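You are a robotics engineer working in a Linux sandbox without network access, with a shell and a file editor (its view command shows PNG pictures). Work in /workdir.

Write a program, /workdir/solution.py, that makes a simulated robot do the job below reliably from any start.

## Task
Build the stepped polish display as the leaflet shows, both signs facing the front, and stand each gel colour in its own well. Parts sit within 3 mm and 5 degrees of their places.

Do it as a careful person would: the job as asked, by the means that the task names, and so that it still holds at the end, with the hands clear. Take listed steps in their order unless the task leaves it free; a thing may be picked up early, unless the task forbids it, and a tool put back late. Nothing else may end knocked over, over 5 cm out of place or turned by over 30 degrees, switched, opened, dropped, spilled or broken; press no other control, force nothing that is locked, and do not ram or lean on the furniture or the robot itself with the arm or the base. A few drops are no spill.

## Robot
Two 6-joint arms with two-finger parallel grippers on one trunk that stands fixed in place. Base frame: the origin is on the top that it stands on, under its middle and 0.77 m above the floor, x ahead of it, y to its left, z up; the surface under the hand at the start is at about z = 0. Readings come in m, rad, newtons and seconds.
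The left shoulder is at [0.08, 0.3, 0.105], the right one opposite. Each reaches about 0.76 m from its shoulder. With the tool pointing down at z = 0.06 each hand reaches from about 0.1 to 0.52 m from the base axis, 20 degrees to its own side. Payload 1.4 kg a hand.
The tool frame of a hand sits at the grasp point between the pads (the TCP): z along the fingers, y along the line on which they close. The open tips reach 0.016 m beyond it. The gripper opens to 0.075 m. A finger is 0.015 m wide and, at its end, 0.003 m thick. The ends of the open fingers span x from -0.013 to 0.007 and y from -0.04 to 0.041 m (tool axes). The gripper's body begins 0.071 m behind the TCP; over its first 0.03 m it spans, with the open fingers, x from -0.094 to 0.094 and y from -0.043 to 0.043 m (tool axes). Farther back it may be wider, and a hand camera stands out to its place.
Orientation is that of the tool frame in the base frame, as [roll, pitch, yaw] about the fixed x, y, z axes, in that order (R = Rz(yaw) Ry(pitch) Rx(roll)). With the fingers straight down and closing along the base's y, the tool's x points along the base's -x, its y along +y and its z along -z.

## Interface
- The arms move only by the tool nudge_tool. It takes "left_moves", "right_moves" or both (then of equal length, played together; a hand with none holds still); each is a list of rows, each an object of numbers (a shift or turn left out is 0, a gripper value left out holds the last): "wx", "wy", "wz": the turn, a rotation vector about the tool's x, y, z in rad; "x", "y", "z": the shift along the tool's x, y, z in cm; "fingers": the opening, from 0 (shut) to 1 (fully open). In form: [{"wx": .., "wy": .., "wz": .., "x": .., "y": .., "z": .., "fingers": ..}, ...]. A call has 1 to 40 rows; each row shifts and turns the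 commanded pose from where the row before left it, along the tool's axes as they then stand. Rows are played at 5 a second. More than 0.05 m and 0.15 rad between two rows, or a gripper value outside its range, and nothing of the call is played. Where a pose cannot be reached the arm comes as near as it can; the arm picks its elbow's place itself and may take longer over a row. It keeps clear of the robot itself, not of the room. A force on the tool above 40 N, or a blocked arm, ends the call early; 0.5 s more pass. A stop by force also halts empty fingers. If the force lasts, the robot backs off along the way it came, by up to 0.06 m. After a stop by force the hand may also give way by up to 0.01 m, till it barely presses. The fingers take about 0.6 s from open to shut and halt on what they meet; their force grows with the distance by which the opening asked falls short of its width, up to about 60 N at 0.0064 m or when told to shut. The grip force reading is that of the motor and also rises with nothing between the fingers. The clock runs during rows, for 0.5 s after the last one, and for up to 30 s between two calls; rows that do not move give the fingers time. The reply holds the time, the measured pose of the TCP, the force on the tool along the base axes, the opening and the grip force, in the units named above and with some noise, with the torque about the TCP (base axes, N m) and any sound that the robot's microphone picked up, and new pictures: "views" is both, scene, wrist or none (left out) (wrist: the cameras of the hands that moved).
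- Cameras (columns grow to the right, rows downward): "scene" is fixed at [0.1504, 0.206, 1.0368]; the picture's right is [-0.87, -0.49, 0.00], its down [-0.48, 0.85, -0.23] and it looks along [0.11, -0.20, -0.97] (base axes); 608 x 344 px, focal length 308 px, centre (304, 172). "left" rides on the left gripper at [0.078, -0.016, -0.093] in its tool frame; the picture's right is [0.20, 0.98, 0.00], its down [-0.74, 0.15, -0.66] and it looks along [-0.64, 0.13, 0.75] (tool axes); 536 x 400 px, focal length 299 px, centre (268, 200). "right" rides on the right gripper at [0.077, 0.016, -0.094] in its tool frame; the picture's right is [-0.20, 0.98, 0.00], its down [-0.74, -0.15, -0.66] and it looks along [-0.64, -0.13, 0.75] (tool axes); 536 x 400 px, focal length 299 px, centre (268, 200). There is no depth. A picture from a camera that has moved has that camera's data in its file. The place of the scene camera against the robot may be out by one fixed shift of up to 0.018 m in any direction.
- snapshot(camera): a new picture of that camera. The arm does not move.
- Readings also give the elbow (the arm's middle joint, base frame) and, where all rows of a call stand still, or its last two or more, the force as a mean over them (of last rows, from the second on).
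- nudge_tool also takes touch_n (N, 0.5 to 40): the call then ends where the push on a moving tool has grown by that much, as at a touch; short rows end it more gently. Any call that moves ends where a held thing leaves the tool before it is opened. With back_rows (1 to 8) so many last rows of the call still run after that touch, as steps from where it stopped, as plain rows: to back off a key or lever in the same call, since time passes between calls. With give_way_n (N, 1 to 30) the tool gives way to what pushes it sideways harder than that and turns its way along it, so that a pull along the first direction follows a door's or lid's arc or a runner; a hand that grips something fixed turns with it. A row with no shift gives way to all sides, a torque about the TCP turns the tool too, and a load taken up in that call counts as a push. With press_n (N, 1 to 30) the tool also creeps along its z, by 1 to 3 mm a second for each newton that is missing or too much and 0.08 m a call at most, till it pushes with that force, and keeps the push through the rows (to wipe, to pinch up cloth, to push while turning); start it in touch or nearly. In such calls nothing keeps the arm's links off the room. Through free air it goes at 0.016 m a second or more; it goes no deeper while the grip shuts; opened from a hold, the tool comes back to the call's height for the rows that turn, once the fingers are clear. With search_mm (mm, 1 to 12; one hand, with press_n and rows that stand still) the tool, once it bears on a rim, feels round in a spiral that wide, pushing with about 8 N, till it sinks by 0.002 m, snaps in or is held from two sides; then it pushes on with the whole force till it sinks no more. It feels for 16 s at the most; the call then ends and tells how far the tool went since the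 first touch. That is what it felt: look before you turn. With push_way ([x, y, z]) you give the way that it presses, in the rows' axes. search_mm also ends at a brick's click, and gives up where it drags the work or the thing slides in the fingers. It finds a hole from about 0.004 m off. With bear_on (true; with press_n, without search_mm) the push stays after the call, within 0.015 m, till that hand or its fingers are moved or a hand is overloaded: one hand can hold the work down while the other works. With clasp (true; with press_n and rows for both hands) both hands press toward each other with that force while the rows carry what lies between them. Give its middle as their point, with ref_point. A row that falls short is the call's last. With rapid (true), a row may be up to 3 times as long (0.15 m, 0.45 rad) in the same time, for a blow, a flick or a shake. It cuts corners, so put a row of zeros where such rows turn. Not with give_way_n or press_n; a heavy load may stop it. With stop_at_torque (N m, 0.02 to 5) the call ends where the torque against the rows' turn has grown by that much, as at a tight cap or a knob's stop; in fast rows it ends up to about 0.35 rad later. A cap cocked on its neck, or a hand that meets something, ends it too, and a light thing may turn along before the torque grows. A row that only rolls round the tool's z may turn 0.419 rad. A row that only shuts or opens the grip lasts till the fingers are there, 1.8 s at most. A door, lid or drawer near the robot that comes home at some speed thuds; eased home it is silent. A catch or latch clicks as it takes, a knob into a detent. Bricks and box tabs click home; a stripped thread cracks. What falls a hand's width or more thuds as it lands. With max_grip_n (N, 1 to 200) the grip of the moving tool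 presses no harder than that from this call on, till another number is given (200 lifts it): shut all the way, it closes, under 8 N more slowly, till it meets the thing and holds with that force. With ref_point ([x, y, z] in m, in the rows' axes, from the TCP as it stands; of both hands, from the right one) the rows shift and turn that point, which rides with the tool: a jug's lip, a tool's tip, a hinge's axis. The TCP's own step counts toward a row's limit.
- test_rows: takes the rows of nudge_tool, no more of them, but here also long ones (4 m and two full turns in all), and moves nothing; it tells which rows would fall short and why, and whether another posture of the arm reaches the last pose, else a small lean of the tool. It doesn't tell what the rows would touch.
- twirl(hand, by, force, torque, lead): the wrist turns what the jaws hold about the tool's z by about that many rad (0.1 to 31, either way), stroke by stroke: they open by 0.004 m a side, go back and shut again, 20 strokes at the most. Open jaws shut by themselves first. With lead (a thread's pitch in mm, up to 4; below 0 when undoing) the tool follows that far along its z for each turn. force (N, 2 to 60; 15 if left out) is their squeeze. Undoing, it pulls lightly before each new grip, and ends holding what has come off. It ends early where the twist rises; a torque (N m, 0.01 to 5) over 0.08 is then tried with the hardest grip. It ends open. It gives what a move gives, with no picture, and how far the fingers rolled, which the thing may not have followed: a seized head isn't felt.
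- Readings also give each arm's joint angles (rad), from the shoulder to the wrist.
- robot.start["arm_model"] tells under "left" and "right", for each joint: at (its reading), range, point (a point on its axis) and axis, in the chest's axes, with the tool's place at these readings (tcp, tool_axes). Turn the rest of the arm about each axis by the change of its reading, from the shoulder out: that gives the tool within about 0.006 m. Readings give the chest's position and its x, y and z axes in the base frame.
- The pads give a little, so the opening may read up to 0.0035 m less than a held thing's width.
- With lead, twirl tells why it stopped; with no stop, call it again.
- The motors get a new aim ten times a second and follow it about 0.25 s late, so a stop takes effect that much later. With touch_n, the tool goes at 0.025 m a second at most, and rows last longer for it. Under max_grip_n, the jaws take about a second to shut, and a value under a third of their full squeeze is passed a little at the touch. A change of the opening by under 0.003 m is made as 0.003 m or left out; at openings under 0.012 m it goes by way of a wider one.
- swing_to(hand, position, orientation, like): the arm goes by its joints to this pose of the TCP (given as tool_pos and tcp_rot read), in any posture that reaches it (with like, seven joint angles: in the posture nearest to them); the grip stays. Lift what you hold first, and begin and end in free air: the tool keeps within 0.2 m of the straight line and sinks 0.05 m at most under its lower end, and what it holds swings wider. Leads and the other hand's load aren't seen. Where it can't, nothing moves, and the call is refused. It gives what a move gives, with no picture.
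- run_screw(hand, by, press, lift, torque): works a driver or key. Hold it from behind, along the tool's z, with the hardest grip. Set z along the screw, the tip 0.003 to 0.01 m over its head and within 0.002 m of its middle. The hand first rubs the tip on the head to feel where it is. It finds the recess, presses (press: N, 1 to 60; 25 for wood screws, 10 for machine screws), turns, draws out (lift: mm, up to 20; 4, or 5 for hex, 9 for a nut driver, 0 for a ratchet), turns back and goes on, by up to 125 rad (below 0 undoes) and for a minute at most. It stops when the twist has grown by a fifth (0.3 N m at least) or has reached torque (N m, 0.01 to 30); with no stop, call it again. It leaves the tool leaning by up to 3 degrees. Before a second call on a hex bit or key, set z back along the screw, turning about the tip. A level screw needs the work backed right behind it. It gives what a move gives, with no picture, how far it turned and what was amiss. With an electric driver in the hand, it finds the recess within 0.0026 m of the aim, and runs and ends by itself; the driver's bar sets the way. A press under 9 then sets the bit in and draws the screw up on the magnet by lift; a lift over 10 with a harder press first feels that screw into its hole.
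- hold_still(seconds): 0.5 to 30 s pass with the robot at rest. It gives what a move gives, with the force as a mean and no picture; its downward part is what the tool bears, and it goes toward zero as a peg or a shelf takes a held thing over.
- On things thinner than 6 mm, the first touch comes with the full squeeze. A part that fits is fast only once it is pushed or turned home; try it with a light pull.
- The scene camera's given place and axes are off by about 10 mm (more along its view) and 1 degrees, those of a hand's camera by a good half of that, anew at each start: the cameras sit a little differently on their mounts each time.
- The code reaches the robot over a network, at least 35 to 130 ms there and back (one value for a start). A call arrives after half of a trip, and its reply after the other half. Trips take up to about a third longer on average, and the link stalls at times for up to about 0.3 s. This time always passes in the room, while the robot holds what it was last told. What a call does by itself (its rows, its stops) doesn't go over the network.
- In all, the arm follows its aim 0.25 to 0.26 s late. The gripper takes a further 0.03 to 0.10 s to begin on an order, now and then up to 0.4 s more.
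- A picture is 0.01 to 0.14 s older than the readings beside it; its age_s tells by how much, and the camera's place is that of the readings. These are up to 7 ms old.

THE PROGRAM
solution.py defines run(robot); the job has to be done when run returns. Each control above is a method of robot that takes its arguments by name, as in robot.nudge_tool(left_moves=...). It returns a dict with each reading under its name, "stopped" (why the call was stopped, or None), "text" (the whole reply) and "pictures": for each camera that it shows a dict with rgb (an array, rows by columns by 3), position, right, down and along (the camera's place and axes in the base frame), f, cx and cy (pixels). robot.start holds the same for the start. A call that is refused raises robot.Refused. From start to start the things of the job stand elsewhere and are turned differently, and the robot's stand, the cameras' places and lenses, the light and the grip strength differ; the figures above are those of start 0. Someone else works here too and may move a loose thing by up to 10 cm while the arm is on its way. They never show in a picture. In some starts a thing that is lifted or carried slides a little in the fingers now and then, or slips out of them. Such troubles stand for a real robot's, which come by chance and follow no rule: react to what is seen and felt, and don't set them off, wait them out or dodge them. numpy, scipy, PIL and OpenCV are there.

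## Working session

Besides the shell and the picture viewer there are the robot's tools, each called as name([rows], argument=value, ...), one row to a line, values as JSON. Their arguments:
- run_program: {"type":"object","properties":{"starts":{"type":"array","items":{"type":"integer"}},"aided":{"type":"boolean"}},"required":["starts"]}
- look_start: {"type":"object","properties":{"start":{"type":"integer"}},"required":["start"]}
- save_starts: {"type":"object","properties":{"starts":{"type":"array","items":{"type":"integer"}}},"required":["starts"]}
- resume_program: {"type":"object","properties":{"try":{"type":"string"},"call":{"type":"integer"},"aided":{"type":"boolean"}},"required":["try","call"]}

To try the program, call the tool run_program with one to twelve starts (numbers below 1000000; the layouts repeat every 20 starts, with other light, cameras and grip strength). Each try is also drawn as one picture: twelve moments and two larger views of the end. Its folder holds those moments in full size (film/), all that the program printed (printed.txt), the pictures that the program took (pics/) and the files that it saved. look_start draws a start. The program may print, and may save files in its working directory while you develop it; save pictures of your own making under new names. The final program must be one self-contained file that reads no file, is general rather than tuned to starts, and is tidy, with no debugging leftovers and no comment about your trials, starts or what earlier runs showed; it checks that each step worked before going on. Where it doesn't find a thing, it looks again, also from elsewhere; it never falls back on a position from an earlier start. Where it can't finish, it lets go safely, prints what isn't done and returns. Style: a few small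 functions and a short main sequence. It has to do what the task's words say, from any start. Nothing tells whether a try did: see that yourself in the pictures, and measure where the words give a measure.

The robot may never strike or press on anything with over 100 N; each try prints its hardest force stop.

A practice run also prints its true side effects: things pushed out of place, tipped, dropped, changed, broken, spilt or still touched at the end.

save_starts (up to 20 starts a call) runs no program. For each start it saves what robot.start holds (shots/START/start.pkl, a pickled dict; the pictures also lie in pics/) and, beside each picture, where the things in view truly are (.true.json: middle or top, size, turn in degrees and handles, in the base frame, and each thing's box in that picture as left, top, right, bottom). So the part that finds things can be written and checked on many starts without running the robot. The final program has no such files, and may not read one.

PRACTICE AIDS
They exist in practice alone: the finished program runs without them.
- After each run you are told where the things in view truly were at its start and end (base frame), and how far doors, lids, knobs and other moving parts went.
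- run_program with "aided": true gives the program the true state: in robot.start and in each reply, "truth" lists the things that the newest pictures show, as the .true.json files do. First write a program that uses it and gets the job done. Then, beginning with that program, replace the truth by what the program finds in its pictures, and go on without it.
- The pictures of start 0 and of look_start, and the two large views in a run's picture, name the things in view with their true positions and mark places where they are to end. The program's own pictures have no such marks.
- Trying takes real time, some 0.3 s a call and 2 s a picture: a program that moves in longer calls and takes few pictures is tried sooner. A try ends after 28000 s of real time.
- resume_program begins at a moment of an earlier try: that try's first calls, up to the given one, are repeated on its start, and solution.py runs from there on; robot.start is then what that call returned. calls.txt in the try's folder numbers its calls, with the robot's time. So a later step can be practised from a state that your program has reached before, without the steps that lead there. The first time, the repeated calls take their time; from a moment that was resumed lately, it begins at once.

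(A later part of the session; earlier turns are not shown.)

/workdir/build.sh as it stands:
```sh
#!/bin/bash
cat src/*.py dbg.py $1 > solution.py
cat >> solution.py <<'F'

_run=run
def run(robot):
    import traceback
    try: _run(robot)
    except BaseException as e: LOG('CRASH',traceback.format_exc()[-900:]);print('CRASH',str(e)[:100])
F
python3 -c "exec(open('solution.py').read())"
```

```bash
cd /workdir && cat src/e_calib.py src/f_way.py src/g_find.py
```

```text
# ---------------------------------------------------------------- getting to know the arms

def calibrate_camera(arm, pictures):
    """Find where the camera sits on the hand, from the open fingers that all its pictures share."""
    mean = dict(pictures[0], rgb=np.mean([picture["rgb"] for picture in pictures], axis=0))
    shot = Shot(mean, arm.camera, [])
    snap([shot], arm.camera, arm.fingers, grid(*[span(21, 1.5)] * 3), 2)
    arm.camera.doubt = spread(5, .35)
    fit([shot], arm.fingers, (6, 4, 3, 2, 2))
    arm.camera.doubt = np.zeros(6)
    if min(body.support for body in arm.fingers) < .5:
        raise Failed(f"the {arm.name} camera does not show its fingers")


def calibrate_joints(sightings):
    """Fit the arms' errors to sightings (arm, angles, base seen from the tool); gives the base's pose."""
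    arms = list(dict.fromkeys(arm for arm, _, _ in sightings))

    def soften(misses):
        return (misses / (1 + (misses ** 2).mean(-1, keepdims=True) / 6) ** .4).ravel()

    def cost(x):
        own, bases = x.reshape(len(arms), 21), {}
        for arm, values in zip(arms, own):
            arm.adopt(values[3:])
            bases[arm] = at(*values[:2], 0, values[2])
        misses = [offset(bases[arm], arm.truly(angles) @ seen) for arm, angles, seen in sightings]
        return np.r_[soften(misses / spread(.7, .17)), soften(2 * (own[0, :3] - own[-1, :3]) * [1, 1, 3]),
                     own[:, 3:].ravel()]

    guesses = [arm.truly(angles) @ seen for arm, angles, seen in sightings]
    guess = min(guesses, key=lambda T: sum(min(norm(offset(T, U) / spread(3, 1)), 30) for U in guesses))
    x = np.ravel([np.r_[guess[:2, 3], heading(guess), arm.errors] for arm in arms])
    x = least_squares(cost, x, max_nfev=25).x
    cost(x)
    return at(*x[-21:-19], 0, x[-19])


def calibrate(views):
    """Find the base in these views (arm, picture) and the arms' errors with it; None unless the views agree."""
    sightings, base = {}, None
    for anywhere in (True, False, False):
        for k, (arm, picture) in enumerate(views):
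            if k not in sightings:
                shot = arm.recall(picture)
                for thing in find_base(shot)[:1] if anywhere or base is None else [Body(base, spread(15, 3), BASE)]:
                    if hone([shot], thing, 15, () if anywhere else (.6, -.6)) > .92 and thing.seen > 300:
                        sightings[k] = arm, arm.angles, inv(arm.pose) @ thing.pose
        if sightings:
            base = calibrate_joints(list(sightings.values()))
    misses = [norm(offset(base, arm.truly(angles) @ seen)[:3]) for arm, angles, seen in sightings.values()]
    seen_by = [arm for arm, _, _ in sightings.values()]
    LOG('calibration', np.array(misses))
    return base if min(seen_by.count(arm) for arm, _ in views) > 2 and max(misses) < 6 else None


def find_base(shot, doubt=spread(25, 5)):
    places = grid(np.arange(130, 460, 6), span(160, 6), [0])
    return search([shot], BASE, places, np.arange(-180, 180, 4.), doubt, 5, 6)


# ---------------------------------------------------------------- finding a way

class Cell:
    """The arms and all that is known of the things on the table."""

    def __init__(self, robot):
        self.left, self.right = self.arms = Arm(robot, "left"), Arm(robot, "right")
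        self.base, self.lane, self.loose, self.built, self.vacated = None, None, [], {}, []

    @property
    def things(self):
        return [thing for thing in [self.base, *self.built.values(), *self.loose] if thing]

    @property
    def display(self):
        return [self.base, *self.built.values()]

    def other(self, arm):
        return self.right if arm is self.left else self.left

    def without(self, *bodies):
        return [thing for thing in self.things if thing not in bodies]

    def shot(self, arm):
        return arm.shot(self.things + self.other(arm).gripper)


def clearances(cloud, poses, things):
    """How near these points of a hand come to the table, the robot and the things at each pose, up to 20 mm."""
    things = things + [Body(at(80, y), shape=SHOULDER) for y in (-300, 300)]
    placed = [(inv(thing.pose), thing.shape, apply(thing.pose, thing.shape.corners)) for thing in things]
    boxes = np.array([(corners.min(0) - 20, corners.max(0) + 20) for _, _, corners in placed])
    for T in poses:
        points = apply(T, cloud)
        near = ((boxes[:, 0] < points.max(0)) & (boxes[:, 1] > points.min(0))).all(1)
        yield min([20, points[:, 2].min()] + [shape.distance(apply(back, points))
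                                              for back, shape, _ in itertools.compress(placed, near)])


def rate(arm, poses, opening, obstacles, least=2):
    """How awkward these poses are for the arm: infinite if out of reach or too near to something."""
    slack = min(arm.motors(T)[1] for T in poses)
    room = min(clearances(arm.cloud(opening), poses, obstacles)) if slack > .02 + .01 * least else least
    return -min(slack / .2, 1) - 2 * min(room / 10, 1) if room > least else np.inf


def choose(cell, options):
    """The plan of the cheapest option (cost, arm, poses, plan) that the robot finds in reach; the other arm parks."""
    for cost, arm, poses, plan in sorted(options, key=lambda option: option[0])[:12]:
        if cost < np.inf:
            park(cell, cell.other(arm))
            if arm.can_reach(poses):
                LOG('chose', arm.name, cost, P(poses[-1]))
                return plan


def raised(arm, T, rise, back):
    """The pose higher and nearer to the arm's foot, leaning as much more as its reach needs."""
    T = pose(up(rise)[:3, 3] + back * (arm.pivots[0] - T[:3, 3]) * [1, 1, 0]) @ T
    for lean in (0, 10, 20, 30):
        leaning = moved(T, [0, 0, 0, 0, -lean * DEG, 0])
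        if arm.motors(leaning)[1] > .04:
            break
    return leaning


def go(cell, arm, goal, opening=None):
    """Swing to the goal by the shortest of several ways that keeps the hand and its load clear."""
    cloud = arm.cloud(max(arm.width, opening or 0))
    if arm.load:
        cloud = np.vstack([cloud] + [apply(inv(arm.pose) @ up(-sag) @ arm.load.pose, arm.load.shape.cloud)
                                     for sag in (0, 10)])
    obstacles, ends = cell.without(arm.load) + cell.other(arm).gripper, (arm.expected, goal)
    rooms, best, way = list(clearances(cloud, ends, obstacles)), -7, None
    detours = [(0, 0), (30, 0), (60, 0), (100, 0), (30, .25), (70, .25), (120, .25), (150, 0), (60, .45), (150, .4)]
    for pair in sorted(itertools.product(detours, repeat=2), key=lambda pair: np.sum(np.multiply(pair, [1, 300]))):
        stops = [raised(arm, T, *detour) for T, detour in zip(ends, pair) if detour[0]] + [goal]
        solved = [arm.motors(T) for T in stops]
        if min(slack for _, slack in solved) <= 0:
            continue
        angles, margin = [arm.angles] + [q for q, _ in solved], np.inf
        poses = [arm.truly(q) for a, b in zip(angles, angles[1:])
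                 for q in np.linspace(a, b, int(50 * abs(b - a).max()) + 2)]
        for T, room in zip(poses, clearances(cloud, poses, obstacles)):
            wanted = min(15, *[r - 1 + .15 * norm((T - end)[:3, 3]) for r, end in zip(rooms, ends)])
            margin = min(margin, room - wanted if room > min(3, min(rooms) - 1) else -np.inf)
            if margin <= best:
                break
        if margin > best:
            best, way = margin, stops
        if best >= 0:
            break
    LOG('go', arm.name, P(ends[0]), P(goal), best, np.round(rooms)) if best < 0 else 0
    if way is None:
        raise Failed(f"no free way for the {arm.name} hand")
    arm.travel(*way, opening=opening)


def mirrored(arm, x, y, z, yaw, lean):
    """A pose of the left hand, or its mirror image for the right one."""
    return tool(x, arm.side * y, z, -arm.side * yaw, lean)


def park(cell, arm, place=None):
    """Have the hand wait at this place, or else on its own side."""
    place = mirrored(arm, 230, 300, 200, 10, 22) if place is None else place
    if norm(offset(arm.pose, place) / spread(25, 8)) > 1:
        go(cell, arm, place, None if arm.load else 75)


def view_from(cell, views, opening):
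    """A shot from the handiest of these poses, by either free hand."""
    plan = choose(cell, [(rate(arm, [T], opening, cell.things) + .01 * k, arm, [T], (arm, T))
                         for k, T in enumerate(views) for arm in cell.arms if not arm.load])
    if not plan:
        raise Failed("no hand can look there")
    go(cell, *plan, opening)
    return cell.shot(plan[0])


# ---------------------------------------------------------------- the kinds of parts, and finding them

@dataclasses.dataclass
class Feel:
    """One step of feeling a part into its seat."""
    end: int  # 1 for the end that is far from the camera, -1 for the near one
    rim: float  # height over the seat at which that end may catch
    start: tuple  # where it begins, along and across the part; SAME is where the last step left the far end
    search: tuple = None  # how widely it pecks, along and across; without this it slides along


@dataclasses.dataclass
class Kind:
    shape: Shape
    count: int
    floor: float  # height of its foot while it is loose
    yaws: np.ndarray  # turns to search for
    turns: tuple  # turns that leave it as it was
    grasps: list  # poses of the hand on it, each with a cost
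    width: float  # of the closed hand
    opening: float
    half: float  # from its middle to the ends that are felt in
    feels: list
    loose: np.ndarray  # doubt of its pose while loose
    snug: np.ndarray  # and once seated
    play: float = 2  # and of its place along the jaws
    slope: float = 7  # how much higher the near end is held
    shy: float = 0  # how far it keeps to the front on its way down
    spare: float = 0  # how much wider the hand opens to fetch it
    trust: float = .6  # the share of its edges that a picture must show

    @property
    def depth(self):
        return self.feels[0].rim


SAME = np.nan
LYING = spread((8, 8, 0), (0, 0, 2.5))
PANELS = Kind(PANEL, 2, floor=4, yaws=np.arange(0, 360, 5.), turns=(0,),
              grasps=[(tool(0, -11, 48, 90, 30), 0), (tool(0, 22, 58, 90, 45), 1.2)],
              width=5.5, opening=22, half=80, slope=8,
              feels=[Feel(1, 10, (-3, 0), (.3, 1)), Feel(-1, 10, (3.5, SAME), (0, 1))],
              loose=spread((8, 8, .3), (.1, 3, 2.5)), snug=spread(.25, (.1, 2, .15)))
SHELVES = Kind(SHELF, 3, floor=12, yaws=np.arange(0, 180, 4.), turns=(0, 180),
               grasps=[(tool(x, 0, 19, 0, lean), .02 * abs(x) + .01 * lean)
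                       for x in (-21, 0, 21, 42, 63) for lean in (0, 12, 24)],
               width=41.5, opening=54, half=95, shy=8,
               feels=[Feel(1, 16, (0, 0), (1, 1)), Feel(-1, 16, (SAME, SAME), (1, 1))],
               loose=LYING, snug=spread((.8, .3, .2), (.3, .1, .15)))
HEADERS = Kind(HEADER, 1, floor=4, yaws=np.arange(0, 180, 3.), turns=(0,),
               grasps=[(tool(0, 0, 46, yaw, lean), .08 * lean) for yaw in (0, 180) for lean in (25, 35, 39)],
               width=3.5, opening=20, spare=6, half=95, play=.3, slope=5.5,
               feels=[Feel(1, 30, (0, 4), (1.5, 0)), Feel(-1, 30, (SAME, 4), (1.2, 0)),
                      Feel(1, 20, (0, 0), (0, 1.3)), Feel(-1, 20, (0, SAME), (0, 1.3)),
                      Feel(1, 10, (0, SAME)), Feel(-1, 10, (SAME, SAME))],
               loose=spread((8, 8, .3), (3, .1, 2.5)), snug=spread((.7, .3, .2), (1.5, .1, .15)))
PRICES = Kind(PRICE, 1, floor=4, yaws=np.arange(0, 180, 6.), turns=(0,),
              grasps=[(tool(0, 0, 36, yaw, lean), .01 * lean) for yaw in (0, 180) for lean in (0, 12, 24)],
              width=3.5, opening=14, spare=12, half=40, play=1, slope=6, trust=.45,
              feels=[Feel(1, 10, (-4, 0), (.3, 1)), Feel(-1, 10, (3.5, SAME), (0, 1))],
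              loose=spread((8, 8, .3), (3, .1, 2.5)), snug=spread(.3, (1, .3, .4)))
BOTTLES = Kind(BOTTLE, 12, floor=4, yaws=np.zeros(1), turns=range(0, 360, 15),
               grasps=[(tool(0, 0, 60, 0, lean), .1 * abs(lean - 30)) for lean in (0, 28, 35)],
               width=16.5, opening=34, half=14, slope=0, shy=4, trust=.5,
               feels=[Feel(1, 12, (0, 0), (1, 1))],
               loose=spread((6, 6, .5), 0), snug=spread(.6, (.5, .5, 0)))
SIDE_VIEWS = ((260, 170, 230, 26, -105), (260, 210, 230, 26, -70), (260, 370, 230, 26, -105),
              (200, 450, 230, 26, 105), (270, 330, 230, 26, 80), (230, 300, 215, 18, 0))


def showing(shot, thing, spots):
    """The pixels of those spots of the thing that nothing else hides."""
    points = apply(thing.pose, spots)
    return shot.index(points[shot.in_view(points, skip=thing)])


def lettering(shots, sign):
    """How much lettering the pictures show on the sign's front, less that on its back."""
    total = 0
    for shot in shots:
        eye = apply(inv(sign.pose), shot.camera.pose[:3, 3])
        letters = shot.coloured(is_lettered)[showing(shot, sign, sign.shape.looks[is_lettered])]
        total -= (letters - .2).sum() * eye[1] / norm(eye)
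    return total


def colour_misses(shots, bottle, names):
    """How unlike each of the named colours the bottle looks."""
    spots = grid((-3, 3), (-3, 3), (20, 28, 50, 58, 66))
    pixels = np.vstack([shot.image[showing(shot, bottle, spots)] for shot in shots])
    seen = np.median(pixels, 0) if len(pixels) else np.full(3, 128)
    return [norm(np.log((seen + 15) / np.add(COLOURS[name], 15))) ** 2 for name in names]


def overlaps(thing, other):
    return other.shape.distance(apply(inv(other.pose) @ thing.pose, [thing.shape.cloud.mean(0)])) < 15


def identify(cell, shots, side):
    """Add the loose things that these shots show on one side of the table."""
    known, hands = cell.things, [shot.blockers for shot in shots]
    for kind in (PANELS, SHELVES, BOTTLES, HEADERS, PRICES):
        wanted = kind.count - sum(thing.shape is kind.shape for thing in cell.things)
        step = 4 if kind is BOTTLES else 6
        places = grid(np.arange(130, 520, step), side * np.arange(60, 660, step), [kind.floor])
        for thing in search(shots, kind.shape, places, kind.yaws, kind.loose, 3, wanted and wanted + 5):
            if wanted and thing.merit > .42 and not any(overlaps(thing, other) for other in cell.things):
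                cell.loose.append(thing)
                wanted -= 1
        for shot, hand in zip(shots, hands):
            shot.blockers = hand + cell.things
    new = cell.without(*known)
    for thing in new:
        if is_lettered in thing.shape.looks and lettering(shots, thing) < 0:
            thing.local = thing.local @ at(yaw=180)
    bottles = [thing for thing in new if thing.shape is BOTTLE]
    names = [name for name in COLOURS if all(thing.colour != name for thing in known)]
    misses = np.reshape([colour_misses(shots, bottle, names) for bottle in bottles], (len(bottles), len(names)))
    for i, j in zip(*linear_sum_assignment(misses)):
        bottles[i].colour = names[j]
    LOG('found', *['\n   %s %s %.2f' % (NAME(t), P(t.pose), t.merit) for t in new], shots=shots[:3], things=new)


def take_stock(cell, arm, shift=0):
    """Look over this arm's side of the table from several places, and note afresh what is there."""
    park(cell, cell.other(arm))
    shots = []
    for x, y, z, lean, roll in SIDE_VIEWS:
        place = at(x - abs(shift) / 2, arm.side * (y + shift), z)
        view = tool(*place[:3, 3], arm.bearing(place), lean) @ at(yaw=arm.side * roll)
        if rate(arm, [view], 75, cell.things) < -2:
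            go(cell, arm, view, 75)
            shots.append(arm.still(arm.picture()))
    cell.loose = [thing for thing in cell.loose if thing.parent or thing.pose[1, 3] * arm.side < 0]
    identify(cell, shots, arm.side)


def find(cell, kind, colour):
    """The loose parts of this kind; looks again and from elsewhere if none is known."""
    for shift, arm in itertools.product((0, -45, 45), cell.arms[::-1]):
        parts = [thing for thing in cell.loose if thing.shape is kind.shape and thing.colour == colour]
        if parts:
            return [part for part in parts if part.parent] or parts
        take_stock(cell, arm, shift)
    raise Failed("it was not found")


def read_sign(cell, kind, sign):
    """Look at a sign's face, to learn where its ends are and which side is lettered."""
    views = [level(sign.pose) @ at(yaw=side + turn) @ tool(0, -back, z, 90, lean)
             for turn in (0, -30, 30) for side in (0, 180) for back, z, lean in ((35, 100, 25), (90, 65, 35))]
    shot = view_from(cell, views, 75)
    sign.doubt = np.maximum(sign.doubt, kind.loose)
    hone([shot], sign, 24)
    LOG('read', P(sign.pose), sign.support, sign.seen, lettering([shot], sign), shots=[shot], things=[sign])
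    if sign.support < kind.trust:
        raise Failed("it is not where it was")
    if lettering([shot], sign) < 0:
        sign.local = sign.local @ at(yaw=180)
    sign.doubt = spread((kind.play, 2, .3), (1.5, .1, 1))
```

```bash
cd /workdir && cat src/h_hand.py src/i_base.py
```

```text
# ---------------------------------------------------------------- taking and placing

def reach_for(cell, arm, thing, grasp, opening, trust=.6):
    """Bring the open hand down to the grasp, looking twice on the way; if it lands on the thing, try beside."""
    planned = thing.pose
    go(cell, arm, up(50) @ planned @ grasp, opening)
    for reach, rise in ((15, 26), (5, 20)):
        shot = cell.shot(arm)
        hone([shot], thing, reach)
        LOG('reach', P(thing.pose), thing.support, thing.seen, shots=[shot], things=[thing])
        if thing.support < trust or norm(offset(planned, thing.pose)[:3]) > 22:
            raise Failed("it is not where it was")
        arm.settle(up(rise) @ thing.pose @ grasp, 0, 1)
    for aside in (0, 1.5, -1.5, 3, -3):
        goal = thing.pose @ grasp @ at(y=aside)
        arm.settle(up(15) @ goal, .8, 2)
        LOG('  over', offset(goal, arm.pose) / spread(1, 1))
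        arm.slide(goal, 4)
        LOG('  down', offset(goal, arm.pose) / spread(1, 1))
        if arm.pose[2, 3] < goal[2, 3] + 5:
            return
        arm.slide(up(20) @ goal, 4)
    raise Failed("the fingers did not get round it")


def take(arm, thing, grasp, width, opening, play=2):
    """Close the hand; the thing then rides in the jaws, where it can only slide and pivot between the pads."""
    arm.grip(0)
    slip = offset(thing.pose @ grasp, arm.pose)
    LOG('take', arm.width, slip / spread(1, 1))
    if abs(arm.width - width) > 3.2:
        arm.grip(opening)
        raise Failed("the fingers missed it")
    upright = inv(grasp) @ level(grasp)
    jaws = Body(moved(np.eye(4), -slip * [1, 0, 1, 0, 1, 0]) @ upright, spread((play, .12, 2), (.15, 2, .15)), parent=arm)
    thing.local, thing.doubt, thing.parent, thing.home = inv(grasp @ upright), np.zeros(6), jaws, None
    arm.load, arm.grasped = thing, (arm.pose, arm.width, opening)


def see_load(cell, arm):
    """Fit the held part, which may have slid and pivoted between the pads, until it rests; gives the last shot."""
    part, jaws = arm.load, arm.load.parent
    pivots = [np.r_[0, 0, 0, 0, angle * DEG, 0] for angle in sorted(span(16, 4), key=abs)]
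    shifts = grid(span(12 * (jaws.doubt[0] > 1), 1.5), [0], np.arange(-27, 7, 1.5))
    for _ in range(3):
        shot, was = cell.shot(arm), jaws.local
        best_fit([shot], [part], jaws, pivots, shifts, bonus=.13)
        LOG('held', part.support, part.seen, offset(was, jaws.local) / spread(1, 1), shots=[shot], things=[part])
        if norm(offset(was, jaws.local)[:3]) < 3:
            break
    return shot


def watch_load(cell, arm):
    """Learn from the other hand's view of it where the ends of a held sign are against the display."""
    other, part = cell.other(arm), arm.load
    park(cell, other, pose(cell.base.pose[:3, 3]) @ mirrored(other, -60, 110, 190, 15, 40))
    shot, seen = cell.shot(other), Body(inv(cell.base.pose) @ part.pose, spread((3, 0, 3), (0, 2, 0)), part.shape, cell.base)
    shot.blockers.remove(part)
    snap([shot], other, cell.display, grid(*[span(9, 1.5)] * 3), 2)
    fit([shot], cell.display)
    if best_fit([shot], [seen] + cell.display, seen, [np.zeros(6)], grid(span(9, 1), [0], span(9, 1))) > .7:
        LOG('watch', offset(part.pose, seen.pose) / spread(1, 1), [round(t.support, 2) for t in cell.display + [seen]], shots=[shot], things=cell.display + [seen])
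        arm.local = holding(arm, seen.pose)


def let_go(arm, opening, doubt):
    """Open the hand; a side panel stays pressed down meanwhile, so that it does not tip in its slot."""
    if arm.load.shape is not PANEL:
        arm.relax()
    arm.load.attach(None, doubt)
    arm.load = None
    arm.grip(opening)


def holding(arm, T):
    """The tool pose that brings the held thing to T."""
    return T @ inv(arm.load.pose) @ arm.pose


def displaced(seat, tip, far, near):
    """The pose that leaves a part's ends, at plus and minus tip, this far from their places."""
    return seat @ pose(np.add(far, near) / 2, rot(np.cross(tip, np.subtract(far, near)) / (2 * tip @ tip)))


def astray(part, seat, point):
    """How far this point of the part is from its place, in the seat's axes."""
    return apply(inv(seat) @ part.pose, point) - point


def sight(cell, arm, afresh=False):
    """Learn from the pictures where the held part is against the display."""
    shot, part, base = see_load(cell, arm), arm.load, cell.base
    was = base.local
    if afresh:
        align(shot, base, cell.display)
    fit([shot], cell.display + [part], (6, 4, 3, 2, 2))
    LOG('align', [round(t.support, 2) for t in cell.display + [part]], shots=[shot], things=cell.display + [part])
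    if support(cell.display) < .5:
        raise Failed("the display is not where it was")
    if part.shape is HEADER:
        watch_load(cell, arm)
    if not afresh:  # what has changed since is play in the arm
        arm.local, base.local = was @ inv(base.local) @ arm.local, was


def feel_in(cell, arm, kind, seat, tip, feel, spots):
    """Press one end of the held part on the rim at spot after spot until it sinks, looking in between."""
    def command(spot, height):
        far, near = np.r_[spot, height], np.r_[spot, height + kind.slope]
        if feel.end < 0:
            far, near = np.r_[astray(arm.load, seat(), tip)[:2], feel.rim - 6], far
            far = far + tip * (tip @ (near - far)) / (tip @ tip)
        return arm.aim(holding(arm, displaced(seat(), tip, far, near)))

    bias = np.zeros(2)
    for k, spot in enumerate(spots):
        lifted, pressed = command(spot + bias, feel.rim + 2.5), command(spot + bias, feel.rim - 4)
        if feel.search:
            arm.play(arm.line(arm.command, lifted, 4) + [lifted] + arm.line(lifted, pressed, 2.3))
        else:
            arm.play(arm.line(arm.command, pressed, 1) + [pressed])
        miss = astray(arm.load, seat(), feel.end * tip) - np.r_[spot, feel.rim]
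        LOG('    peck', feel.end, feel.rim, miss + np.r_[spot, 0], spot, arm.force)
        if not -1.3 < miss[2] < 3:
            return miss[2] < 0
        bias = np.clip(bias - .5 * miss[:2], -2, 2)
        if feel.search and k % 2 == 0:
            sight(cell, arm)
            LOG('      seen', astray(arm.load, seat(), feel.end * tip) - [0, 0, feel.rim])
    return False


def push_home(arm, seat, tip):
    """Press the held part down where it stands, harder and with more of a wiggle until it is home."""
    ends = np.array([astray(arm.load, seat, end) for end in (tip, -tip)]) * [1, 1, 0]
    for extra, wiggle, gap in ((2, 0, 1.2), (4, 0, 1.8), (6, 1.5, 2.5), (8, 2.5, 5)):
        goal = arm.aim(holding(arm, displaced(seat, tip, *ends - [0, 0, extra])))
        round_it = [pose(point) @ goal for point in circle(0, wiggle, 0, 8) if wiggle]
        arm.play(arm.line(arm.command, goal, 3) + round_it + [goal])
        LOG('  push', astray(arm.load, seat, tip), astray(arm.load, seat, -tip), arm.force)
        if max(astray(arm.load, seat, end)[2] for end in (tip, -tip)) < gap:
            return True
    return False


def line_up(cell, arm, kind, seat, tip, start):
    """Bring the held part just over its seat, by sight."""
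    front = -(inv(seat()) @ cell.base.pose)[:3, 1] * kind.shy
    for height, shyness, afresh in ((7, .3, True), (3, .05, False)):
        sight(cell, arm, afresh)
        LOG('   is', offset(seat(), arm.load.pose) / spread(1, 1))
        hover = np.r_[start, kind.depth + height] + shyness * front
        arm.settle(holding(arm, displaced(seat(), tip, hover, hover + [0, 0, kind.slope])), .6, 2)


def insert(cell, arm, kind, seat, scatter):
    """Line the held part up, feel its far end in, then its near end, and push it home."""
    facing = (inv(arm.load.pose) @ arm.pose)[:3, 0] * [-1, -1, 0]
    facing = facing / norm(facing)
    tip, axes, turns = kind.half * facing, np.array([facing[:2], [-facing[1], facing[0]]]), np.arange(16)
    spiral = scatter * turns[:, None] ** .5 * np.c_[np.cos(2.4 * turns), np.sin(2.4 * turns)]
    to_and_fro = np.outer(np.r_[0:11:1.4, 11:-10:-1.4], [1, 0])
    line_up(cell, arm, kind, seat, tip, kind.feels[0].start @ axes)
    for feel in kind.feels:
        start = np.where(np.isnan(feel.start), axes @ astray(arm.load, seat(), tip)[:2], feel.start)
        spots = start + (spiral * feel.search if feel.search else to_and_fro)
        if not feel_in(cell, arm, kind, seat, tip, feel, spots @ axes):
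            return False
    return push_home(arm, seat(), tip)


def align(shot, base, mates):
    """Shift the display to where this shot shows it."""
    snap([shot], base, mates, grid(span(8, 1), span(8, 1), [0]), 2)


def approaches(arm, kind, T, grasp, rise, obstacles, least=2):
    """An option for each way round in which the hand can come down on a part at T."""
    for turn in kind.turns:
        poses = [up(z) @ T @ at(yaw=turn) @ grasp for z in (rise, rise / 2, 0)]
        twist = abs(wrap(heading(poses[0]) + 180 - arm.bearing(poses[0])))
        yield rate(arm, poses, kind.opening, obstacles, least) + (twist / 120) ** 2, arm, poses, at(yaw=turn)


def plan_grasp(cell, kind, parts, seat):
    """The nearest and handiest of these parts, with an arm and a grasp that also suit the seat."""
    for arm in sorted(cell.arms, key=lambda arm: -arm.side * parts[0].pose[1, 3]):
        options = []
        for grasp, cost in kind.grasps:
            cost += min(way[0] for way in approaches(arm, kind, seat, grasp, kind.depth + 20, cell.without(*parts)))
            for part in parts if cost < np.inf else ():
                options += [(cost + own + .02 * part.pose[0, 3], arm, poses, (arm, part, turn, grasp))
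                            for own, _, poses, turn in approaches(arm, kind, part.pose, grasp, 50, cell.without(part))]
        plan = choose(cell, options)
        if plan:
            return plan


def pick_up(cell, kind, arm, part, turn, grasp):
    loose = part.parent is None
    opening = kind.opening + kind.spare * loose
    part.attach(None, part.doubt)
    part.local = part.local @ turn
    reach_for(cell, arm, part, grasp, opening, kind.trust)
    take(arm, part, grasp, kind.width, opening, kind.play)
    if loose:
        cell.vacated.append((kind.shape, level(part.pose)))
    arm.slide(up(16) @ arm.pose, 4)
    arm.slide(up(24) @ arm.pose)
    shot = see_load(cell, arm)
    LOG('colour', part.colour, sorted(zip(np.round(colour_misses([shot], part, COLOURS), 2), COLOURS))[:3]) if part.colour else 0
    return arm


def free_spots(cell, kind, part):
    """Places where a shelf or a bottle can be put aside, the handiest first."""
    spots = [spot for shape, spot in cell.vacated if shape is kind.shape and kind in (SHELVES, BOTTLES)]
    spots += [cell.base.pose @ at(x, -138) for x in (65, 0, -65) if kind is BOTTLES]
    spots.sort(key=lambda spot: -norm(spot[:2, 3] - [80, -300]) if kind is BOTTLES else spot[0, 3])
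    return [spot for spot in spots if min(clearances(part.shape.cloud, [up(13) @ spot], cell.without(part))) > 12]


def turn_for(cell, arm, kind, T, rise):
    """The way round in which the hand can best bring its load down to T, if there is one."""
    grasp = inv(arm.load.pose) @ arm.pose
    return choose(cell, approaches(arm, kind, T, grasp, rise, cell.without(arm.load), -1))


def set_down(cell, arm, kind, spots):
    """Stand the held part on the first of these spots that is in reach."""
    part = arm.load
    for spot in spots:
        turn = turn_for(cell, arm, kind, spot, 30)
        if turn is not None:
            go(cell, arm, holding(arm, up(30) @ spot @ turn))
            see_load(cell, arm)
            arm.settle(holding(arm, up(10) @ spot @ turn), 1, 2)
            arm.slide(holding(arm, up(-1) @ spot @ turn), 3)
            let_go(arm, kind.opening, kind.loose)
            part.local = at(*part.pose[:2, 3], spot[2, 3], heading(part.pose))
            arm.slide(up(40) @ arm.pose, 8)
            return
    raise Failed("its place is out of reach")


def fetch(cell, kind, parts, seat):
    """Pick up one of these parts for the seat, moving it first if it lies awkwardly; gives the arm."""
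    part = parts[0]
    if isinstance(kind.shape, Sign):
        read_sign(cell, kind, part)
    plan = plan_grasp(cell, kind, parts, seat)
    for spot in [] if plan else free_spots(cell, kind, part):
        move = plan_grasp(cell, kind, [part], spot)
        if move:
            set_down(cell, pick_up(cell, kind, *move), kind, [spot])
            plan = plan_grasp(cell, kind, [part], seat)
        if plan:
            break
    if not plan:
        raise Failed("no grasp fits")
    return pick_up(cell, kind, *plan)


def place(cell, arm, kind, seat):
    """Put the held part in its seat and let go."""
    part = arm.load
    turn = turn_for(cell, arm, kind, seat(), kind.depth + 20)
    if turn is None:
        set_down(cell, arm, kind, free_spots(cell, kind, part))
        raise Failed("it has to be taken afresh")
    above = pose(cell.base.pose[:3, :3] @ [0, -kind.shy, kind.depth + 20])
    go(cell, arm, holding(arm, above @ seat() @ turn))
    for scatter in (.42, .6, .8):
        if insert(cell, arm, kind, lambda: seat() @ turn, scatter):
            let_go(arm, kind.opening, kind.loose)
            part.local = seat()
            arm.slide(up(kind.depth + 20) @ arm.pose, 8)
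            return
        arm.slide(up(kind.depth + 10 - astray(part, seat(), np.zeros(3))[2]) @ arm.pose, 4)
        arm.slide(holding(arm, above @ seat() @ turn), 4)
    raise Failed("it did not go in")


# ---------------------------------------------------------------- the base

SURVEY = ((205, 125, 165, 48, 12), (190, 140, 125, 45, 26), (220, 70, 130, 5, 5),
          (171, 45, 150, 81, 19), (290, 125, 125, 105, 0), (270, 70, 150, 155, -32))
OVERVIEW = ((205, 125, 215, 48, 16), (200, 60, 215, 10, 18), (280, 170, 215, 80, 18))


def survey(cell):
    """Look at the middle of the table with both hands; gives the base and the free lane it lies in."""
    arms, views = cell.arms, []
    for arm in arms:
        park(cell, arm)
    for arm in arms:
        for view in SURVEY:
            arm.travel(mirrored(arm, *view))
            views.append((arm, arm.picture()))
        park(cell, arm)
        calibrate_camera(arm, [picture for owner, picture in views if owner is arm])
    resting = [arm.reading for arm in arms]
    base = calibrate(views)
    lane = None if base is None else free_lane(views, base[1, 3])
    for arm, reading in zip(arms, resting):
        arm.locate(reading)
    if base is None:
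        raise Failed("the base was not found")
    for arm in arms:
        arm.doubt = spread(1.5, .35)
    cell.base, cell.lane = Body(base, LYING, BASE), lane


def locate_base(cell):
    """Look for the base, with all that stands on it, from above."""
    base, mates = cell.base, cell.display
    for view, arm in itertools.product(OVERVIEW, [arm for arm in cell.arms if not arm.load]):
        park(cell, cell.other(arm))
        go(cell, arm, mirrored(arm, *view), 75)
        shot, was = cell.shot(arm), base.local
        for guess in [was] + [level(thing.pose) for thing in find_base(shot, LYING)[:3]]:
            base.local = guess
            align(shot, base, mates)
            fit([shot], mates)
            LOG('locate', P(base.pose), base.support, base.seen, support(mates), shots=[shot], things=mates)
            if support(mates) > .75 and sum(mate.seen for mate in mates) > 200:
                return
        base.local = was
    raise Failed("the base was not found")


def free_lane(views, middle):
    """The right and left limits of the bare wood between the trays."""
    across, wood = np.arange(-300, 300, 2.), []
    points = grid(across, np.arange(220, 400, 6), [4])[:, [1, 0, 2]]
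    for arm, picture in views:
        shot = arm.recall(picture)
        r, g, b = shot.image[shot.index(points)].T
        wood.append(np.where(shot.in_view(points), np.where((r > 1.15 * b) & (g > b), 1, -1), 0))
    taken = across[(np.sum(wood, 0).reshape(len(across), -1) < 0).mean(1) > .3]
    return max([-300, *taken[taken < middle - 80]]), min([300, *taken[taken > middle + 80]])


def rim_grasps():
    """One finger in a long slot and one outside the base."""
    for side, y, facing, lean in itertools.product((-1, 1), (8, -45, 60), (90, -90), (0, 15)):
        yield tool(side * 109.25, y, 25, facing, lean), .02 * lean + .004 * abs(y - 8)


def plan_stroke(cell, start, goal, pivot):
    """The arm, grasp and way that bring the base nearest to its goal in one go."""
    turn = wrap(heading(goal) - heading(start))
    turns = [turn + 90 * k for k in sorted(range(-4, 5), key=lambda k: abs(wrap(90 * k))) if abs(turn + 90 * k) < 215]
    for turn in turns:
        way, options = [start, up(55) @ start], []
        if abs(turn) > 12:
            way += [at(*pivot, 55, heading(start) + share * turn) for share in np.linspace(0, 1, 7)]
        way += [at(*goal[:2, 3], height, heading(start) + turn) for height in (55, 0)]
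        for arm, (grasp, cost) in itertools.product(cell.arms, rim_grasps()):
            poses = [T @ grasp for T in way[1:2] + way]
            options.append((cost + rate(arm, poses, 26, cell.loose), arm, poses, (arm, grasp, way)))
        plan = choose(cell, options)
        if plan:
            return plan
    raise Failed("the base cannot be reached")


def turn_base(cell):
    """Set the base down between the trays with its front to the robot."""
    base, lane = cell.base, cell.lane
    goal = at(255, np.clip(np.clip(np.mean(lane), -40, 30), lane[0] + 130, lane[1] - 130), 0, -90)
    pivot = 255, max(lane[0] + 166, np.mean(lane))
    for _ in range(5):
        if norm(offset(base.pose, goal) / spread(10, 4)) < 1:
            base.doubt = spread((2, 2, 0), (0, 0, .7))
            return
        arm, grasp, way = plan_stroke(cell, base.pose, goal, pivot)
        reach_for(cell, arm, base, grasp, 25.5)
        take(arm, base, grasp, 21.5, 25.5)
        for start, end in zip(way[:-2], way[1:-1]):
            count = int(norm(offset(start, end) / spread(25, 16))) + 1
            for k in range(1, count + 1):
                arm.slide(moved(start, offset(start, end) * k / count) @ grasp)
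                arm.learn(1)
        arm.lead = np.zeros(6)
        arm.slide(way[-1] @ grasp, 5)
        let_go(arm, 25.5, LYING)
        base.local = at(*base.pose[:2, 3], 0, heading(base.pose))
        arm.slide(up(50) @ arm.pose, 10)
        if hone([cell.shot(arm)], base, 12) < .7:
            raise Failed("the base is not where it was put")
    raise Failed("the base did not come to its place")
```

```bash
cd /workdir && cat src/j_job.py dbg.py empty.py ex18.py
```

```text
# ---------------------------------------------------------------- the job

ROWS = "front shelf", "middle shelf", "back shelf"
SIDES = "left side panel", "right side panel"
LEAFLET = (  # stage by stage, each part's name, kind, place on the base, and the parts that carry it
    [(name, PANELS, at(x, 8, 6), ()) for name, x in zip(SIDES, (-95, 95))],
    [(name, SHELVES, at(0, y + 8, z + 6), SIDES) for name, (y, z) in zip(ROWS, STEPS)],
    [("header sign", HEADERS, at(0, 77, 141), SIDES), ("price sign", PRICES, at(0, -87, 6), ())],
    [(name, BOTTLES, at(x, STEPS[row][0] + 8, STEPS[row][1] + 10), (ROWS[row],))
     for name, (row, x) in zip(COLOURS, itertools.product((2, 1, 0), WELLS))])
FRONT_VIEWS = tool(0, -20, 205, 90, 35), tool(-75, -75, 150, 50, 25), tool(75, -75, 150, 130, 25)


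def seat_of(cell, kind, home, carriers):
    """A place on the base, shifted with the parts that carry it."""
    shifts = []
    for part in (cell.built[name] for name in carriers):
        point = apply(inv(part.home), home[:3, 3] + [0, 0, kind.depth])
        point[0] *= part.shape is SHELF
        shifts.append(apply(part.local, point) - apply(part.home, point))
    return cell.base.pose @ pose(np.mean(shifts or [np.zeros(3)], 0)) @ home


def view_display(cell, view):
    """A shot from this place over the base, with the display fitted to it."""
    shot = view_from(cell, [cell.base.pose @ at(y=-back) @ view for back in (0, 20, 40)], 20)
    align(shot, cell.base, cell.display)
    fit([shot], cell.display)
    LOG('view', [round(t.support, 2) for t in cell.display], shots=[shot], things=cell.display)
    return shot


def sits(cell, shot, name, kind):
    """Whether the shot shows this part in its place; where it shows it otherwise, the part is put there."""
    part = cell.built[name]
    if part.seen > 30 and part.support < .8:
        stray = Body(part.local, spread(3, 3), part.shape, cell.base)
        if hone([shot], stray, 10, (1, -1, 2, -2)) > max(part.support + .15, kind.trust):
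            part.local, part.support = stray.local, stray.support
    seen, wanted = (apply(cell.base.pose @ T, part.shape.corners) - shot.camera.pose[:3, 3] for T in (part.local, part.home))
    misfit = (norm(np.cross(seen, wanted), axis=1) / norm(seen, axis=1)).max()  # across the line of sight
    LOG('  sits', name, part.support, part.seen, misfit, offset(part.home, part.local) / spread(1, 1), lettering([shot], part) if is_lettered in part.shape.looks else '', sorted(zip(np.round(colour_misses([shot], part, COLOURS), 2), COLOURS))[:2] if part.colour else '')
    return part.seen > 30 and part.support > kind.trust and misfit < 3.5


def confirm(cell, steps, *shots):
    """See that these parts are in their places; one that no view shows there counts as loose again."""
    sightings = {}
    for shot in itertools.chain(shots, (view_display(cell, view) for view in FRONT_VIEWS)):
        steps = [step for step in steps if not sits(cell, shot, *step[:2])]
        if not steps:
            return
        for name, kind, *_ in steps:
            part = cell.built[name]
            if part.support > max(kind.trust, sightings.get(name, [0])[0]):
                sightings[name] = part.support, part.local
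            part.local = part.home
    for name, *_ in steps:
        part = cell.built.pop(name)
        part.attach(cell.base if name in sightings else None, spread(2, 2))
        part.local = sightings[name][1] if name in sightings else part.local
        cell.loose.append(part)
    raise Failed(f"the {name} does not sit in its place")


def build(cell, name, kind, home, carriers):
    """Fetch a part, put it in its place, and see that it stays there."""
    seat = functools.partial(seat_of, cell, kind, home, carriers)
    LOG('=====', name)
    arm = next((arm for arm in cell.arms if arm.load), None)
    arm = arm or fetch(cell, kind, find(cell, kind, name if kind is BOTTLES else None), seat())
    part = arm.load
    place(cell, arm, kind, seat)
    part.attach(cell.base, kind.snug, home)
    cell.loose.remove(part)
    cell.built[name] = part
    shot = cell.shot(arm)
    align(shot, cell.base, cell.display)
    fit([shot], cell.display)
    LOG('free', shots=[shot], things=cell.display)
    confirm(cell, [(name, kind)], shot)


def complete(cell, stage):
    for step in stage:
        if step[0] not in cell.built:
            build(cell, *step)
    confirm(cell, stage)


def withdraw(cell, arm):
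    """Lift the hand out of where it was working, and note if its load is gone."""
    if arm.load and arm.width < arm.grasped[1] - 2:
        cell.loose = [thing for thing in cell.loose if thing is not arm.load]
        arm.load.attach(None, LYING)
        arm.load = None
        arm.grip(arm.grasped[2])
    for rise in (20, 20):
        if rate(arm, [up(rise) @ arm.pose], arm.width, []) < np.inf:
            arm.slide(up(rise) @ arm.pose, 6)
    park(cell, arm)


def recover(cell):
    """After a mishap, get the hands clear and look at everything afresh."""
    for arm in cell.arms:
        withdraw(cell, arm)
    if cell.base:
        if cell.base.parent is None:
            locate_base(cell)
        for arm in cell.arms[::-1]:
            if not arm.load:
                take_stock(cell, arm)


def persist(cell, action, *arguments):
    """Do a step, and try again while it goes wrong no more than six times without progress."""
    setbacks = []
    while True:
        try:
            if setbacks:
                recover(cell)
            return action(cell, *arguments)
        except Failed as trouble:
            LOG('FAILED', action.__name__, trouble)
            setbacks.append(len(cell.built))
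            if setbacks.count(setbacks[-1]) > 6:
                raise


def put_back(cell, arm):
    """Return the hand's load to where it was taken from."""
    place, _, opening = arm.grasped
    go(cell, arm, up(40) @ place)
    arm.settle(up(16) @ place, .6, 3)
    arm.slide(place, 3)
    let_go(arm, opening, LYING)


def finish(cell):
    """Leave both hands empty and clear of the work."""
    for arm in cell.arms:
        with contextlib.suppress(Failed, arm.robot.Refused):
            if arm.load:
                withdraw(cell, arm)
            if arm.load:
                put_back(cell, arm)
            withdraw(cell, arm)


def run(robot):
    cell = Cell(robot)
    try:
        persist(cell, survey)
        for arm in cell.arms[::-1]:
            persist(cell, take_stock, arm)
        persist(cell, turn_base)
        for stage in LEAFLET:
            persist(cell, complete, stage)
        print("The display is finished.")
    except (Failed, robot.Refused) as trouble:
        missing = [name for stage in LEAFLET for name, *_ in stage if name not in cell.built]
        print(f"Stopped, because {trouble}. Not done:", ", ".join(missing) or "the last check")
    finish(cell)

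import pickle,os,json,glob
np.set_printoptions(precision=2,suppress=True,linewidth=200,legacy='1.25')
def P(T): return '(%.1f %.1f %.1f y%.1f t%.1f)'%(*T[:3,3],heading(T),tilt(T))
_n=[0]
def _overlay(shot,things,s=1.5):
    im=cv2.resize(shot.rgb.astype(np.uint8),None,fx=s,fy=s,interpolation=cv2.INTER_CUBIC).copy()
    for t in things:
        r=shot.edges(t)
        if not len(r):continue
        px,n=shot.trace(t.pose,r);m=shot.match(t.pose,r,2);ok=(m[2]>.1)&(abs(((m[0]-px)*n).sum(1))<.9)
        for u,o in zip(px,ok): cv2.circle(im,tuple(int(v) for v in np.round(((u+.5)*s-.5)*16)),10,(0,255,0) if o else (255,0,0),-1,cv2.LINE_AA,4)
    return im
def LOG(*a,shots=(),things=()):
    tag=''
    if shots:
        _n[0]+=1;tag='#%d'%_n[0]
        _dump(_n[0],a,shots[0],things)
        cv2.imwrite('o%03d.jpg'%_n[0],np.hstack([_overlay(s,things) for s in shots])[...,::-1],[cv2.IMWRITE_JPEG_QUALITY,92])
    with open('log.txt','a') as f: print(tag,*[round(x,2) if isinstance(x,float) else x for x in a],file=f)
def truths(robot_start_no):
    d={(t['name'],tuple(t['centre'])):t for f in glob.glob(f'/workdir/shots/{robot_start_no%20}/pics/*.true.json') for t in json.load(open(f))['things']}
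    return [(t['name'],at(1000*t['centre'][0],1000*t['centre'][1],1000*t['foot_top_z'][0],t['yaw'])) for t in d.values()]
def which(base):
    return min(range(20),key=lambda s:norm(offset(dict(truths(s))['display base'],base)/spread(1,1)))
PECKS=[];CHOSE={}
def NAME(t): return t.colour or [n for n in ('PANEL','SHELF','HEADER','PRICE','BOTTLE','BASE') if globals()[n] is t.shape][0]

def _sname(shape):
    for n in ('PANEL','SHELF','HEADER','PRICE','BOTTLE','BASE','WRIST','CAMERA'):
        if globals()[n] is shape: return n
    return 'F%d'%FINGERS.index(shape)
def _dump(k,a,shot,things):
    bodies=list(dict.fromkeys(b for t in [shot.camera,*shot.blockers,*things] for b in t.chain()))
    ix=lambda b:None if b is None else bodies.index(b)
    d=dict(k=k,text=str(a[0]),sum=int(shot.rgb.sum()),f=shot.focal,c=shot.centre+.5,cam=ix(shot.camera),blockers=[ix(b) for b in shot.blockers],things=[ix(b) for b in things],
        bodies=[(b.local,b.doubt,b.shape and _sname(b.shape),ix(b.parent),b.home,b.colour,b.support,b.seen) for b in bodies])
    with open('scenes.pkl','ab') as f: pickle.dump(d,f)

def run(robot):
    cell = Cell(robot)
    persist(cell, survey)
    for arm in cell.arms[::-1]:
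        persist(cell, take_stock, arm)
    persist(cell, turn_base)
    for stage in LEAFLET[:2]:
        for step in stage: persist(cell, build, *step)
    name,kind,home,carriers=LEAFLET[2][0]
    LOG('=====',name)
    seat=functools.partial(seat_of,cell,kind,home,carriers)
    arm=fetch(cell,kind,find(cell,kind,None),seat());part=arm.load
    turn=turn_for(cell,arm,kind,seat(),50)
    go(cell,arm,holding(arm,up(50)@seat()@turn))
    for k in range(7):
        LOG('TRY',k)
        ok=insert(cell,arm,kind,lambda:seat()@turn,.42)
        LOG('RES',ok)
        if k==6 and ok:
            let_go(arm,kind.opening,kind.loose);arm.slide(up(50)@arm.pose,8);break
        arm.slide(up(kind.depth + 10 - astray(part, seat(), np.zeros(3))[2]) @ arm.pose, 4)
        arm.slide(holding(arm,up(50)@seat()@turn),4)
```

```bash
cd /workdir && ./build.sh empty.py && ls runs | tail -5
```

```text
041_start4
042_start2
042_start4
043_start2
043_start4
```

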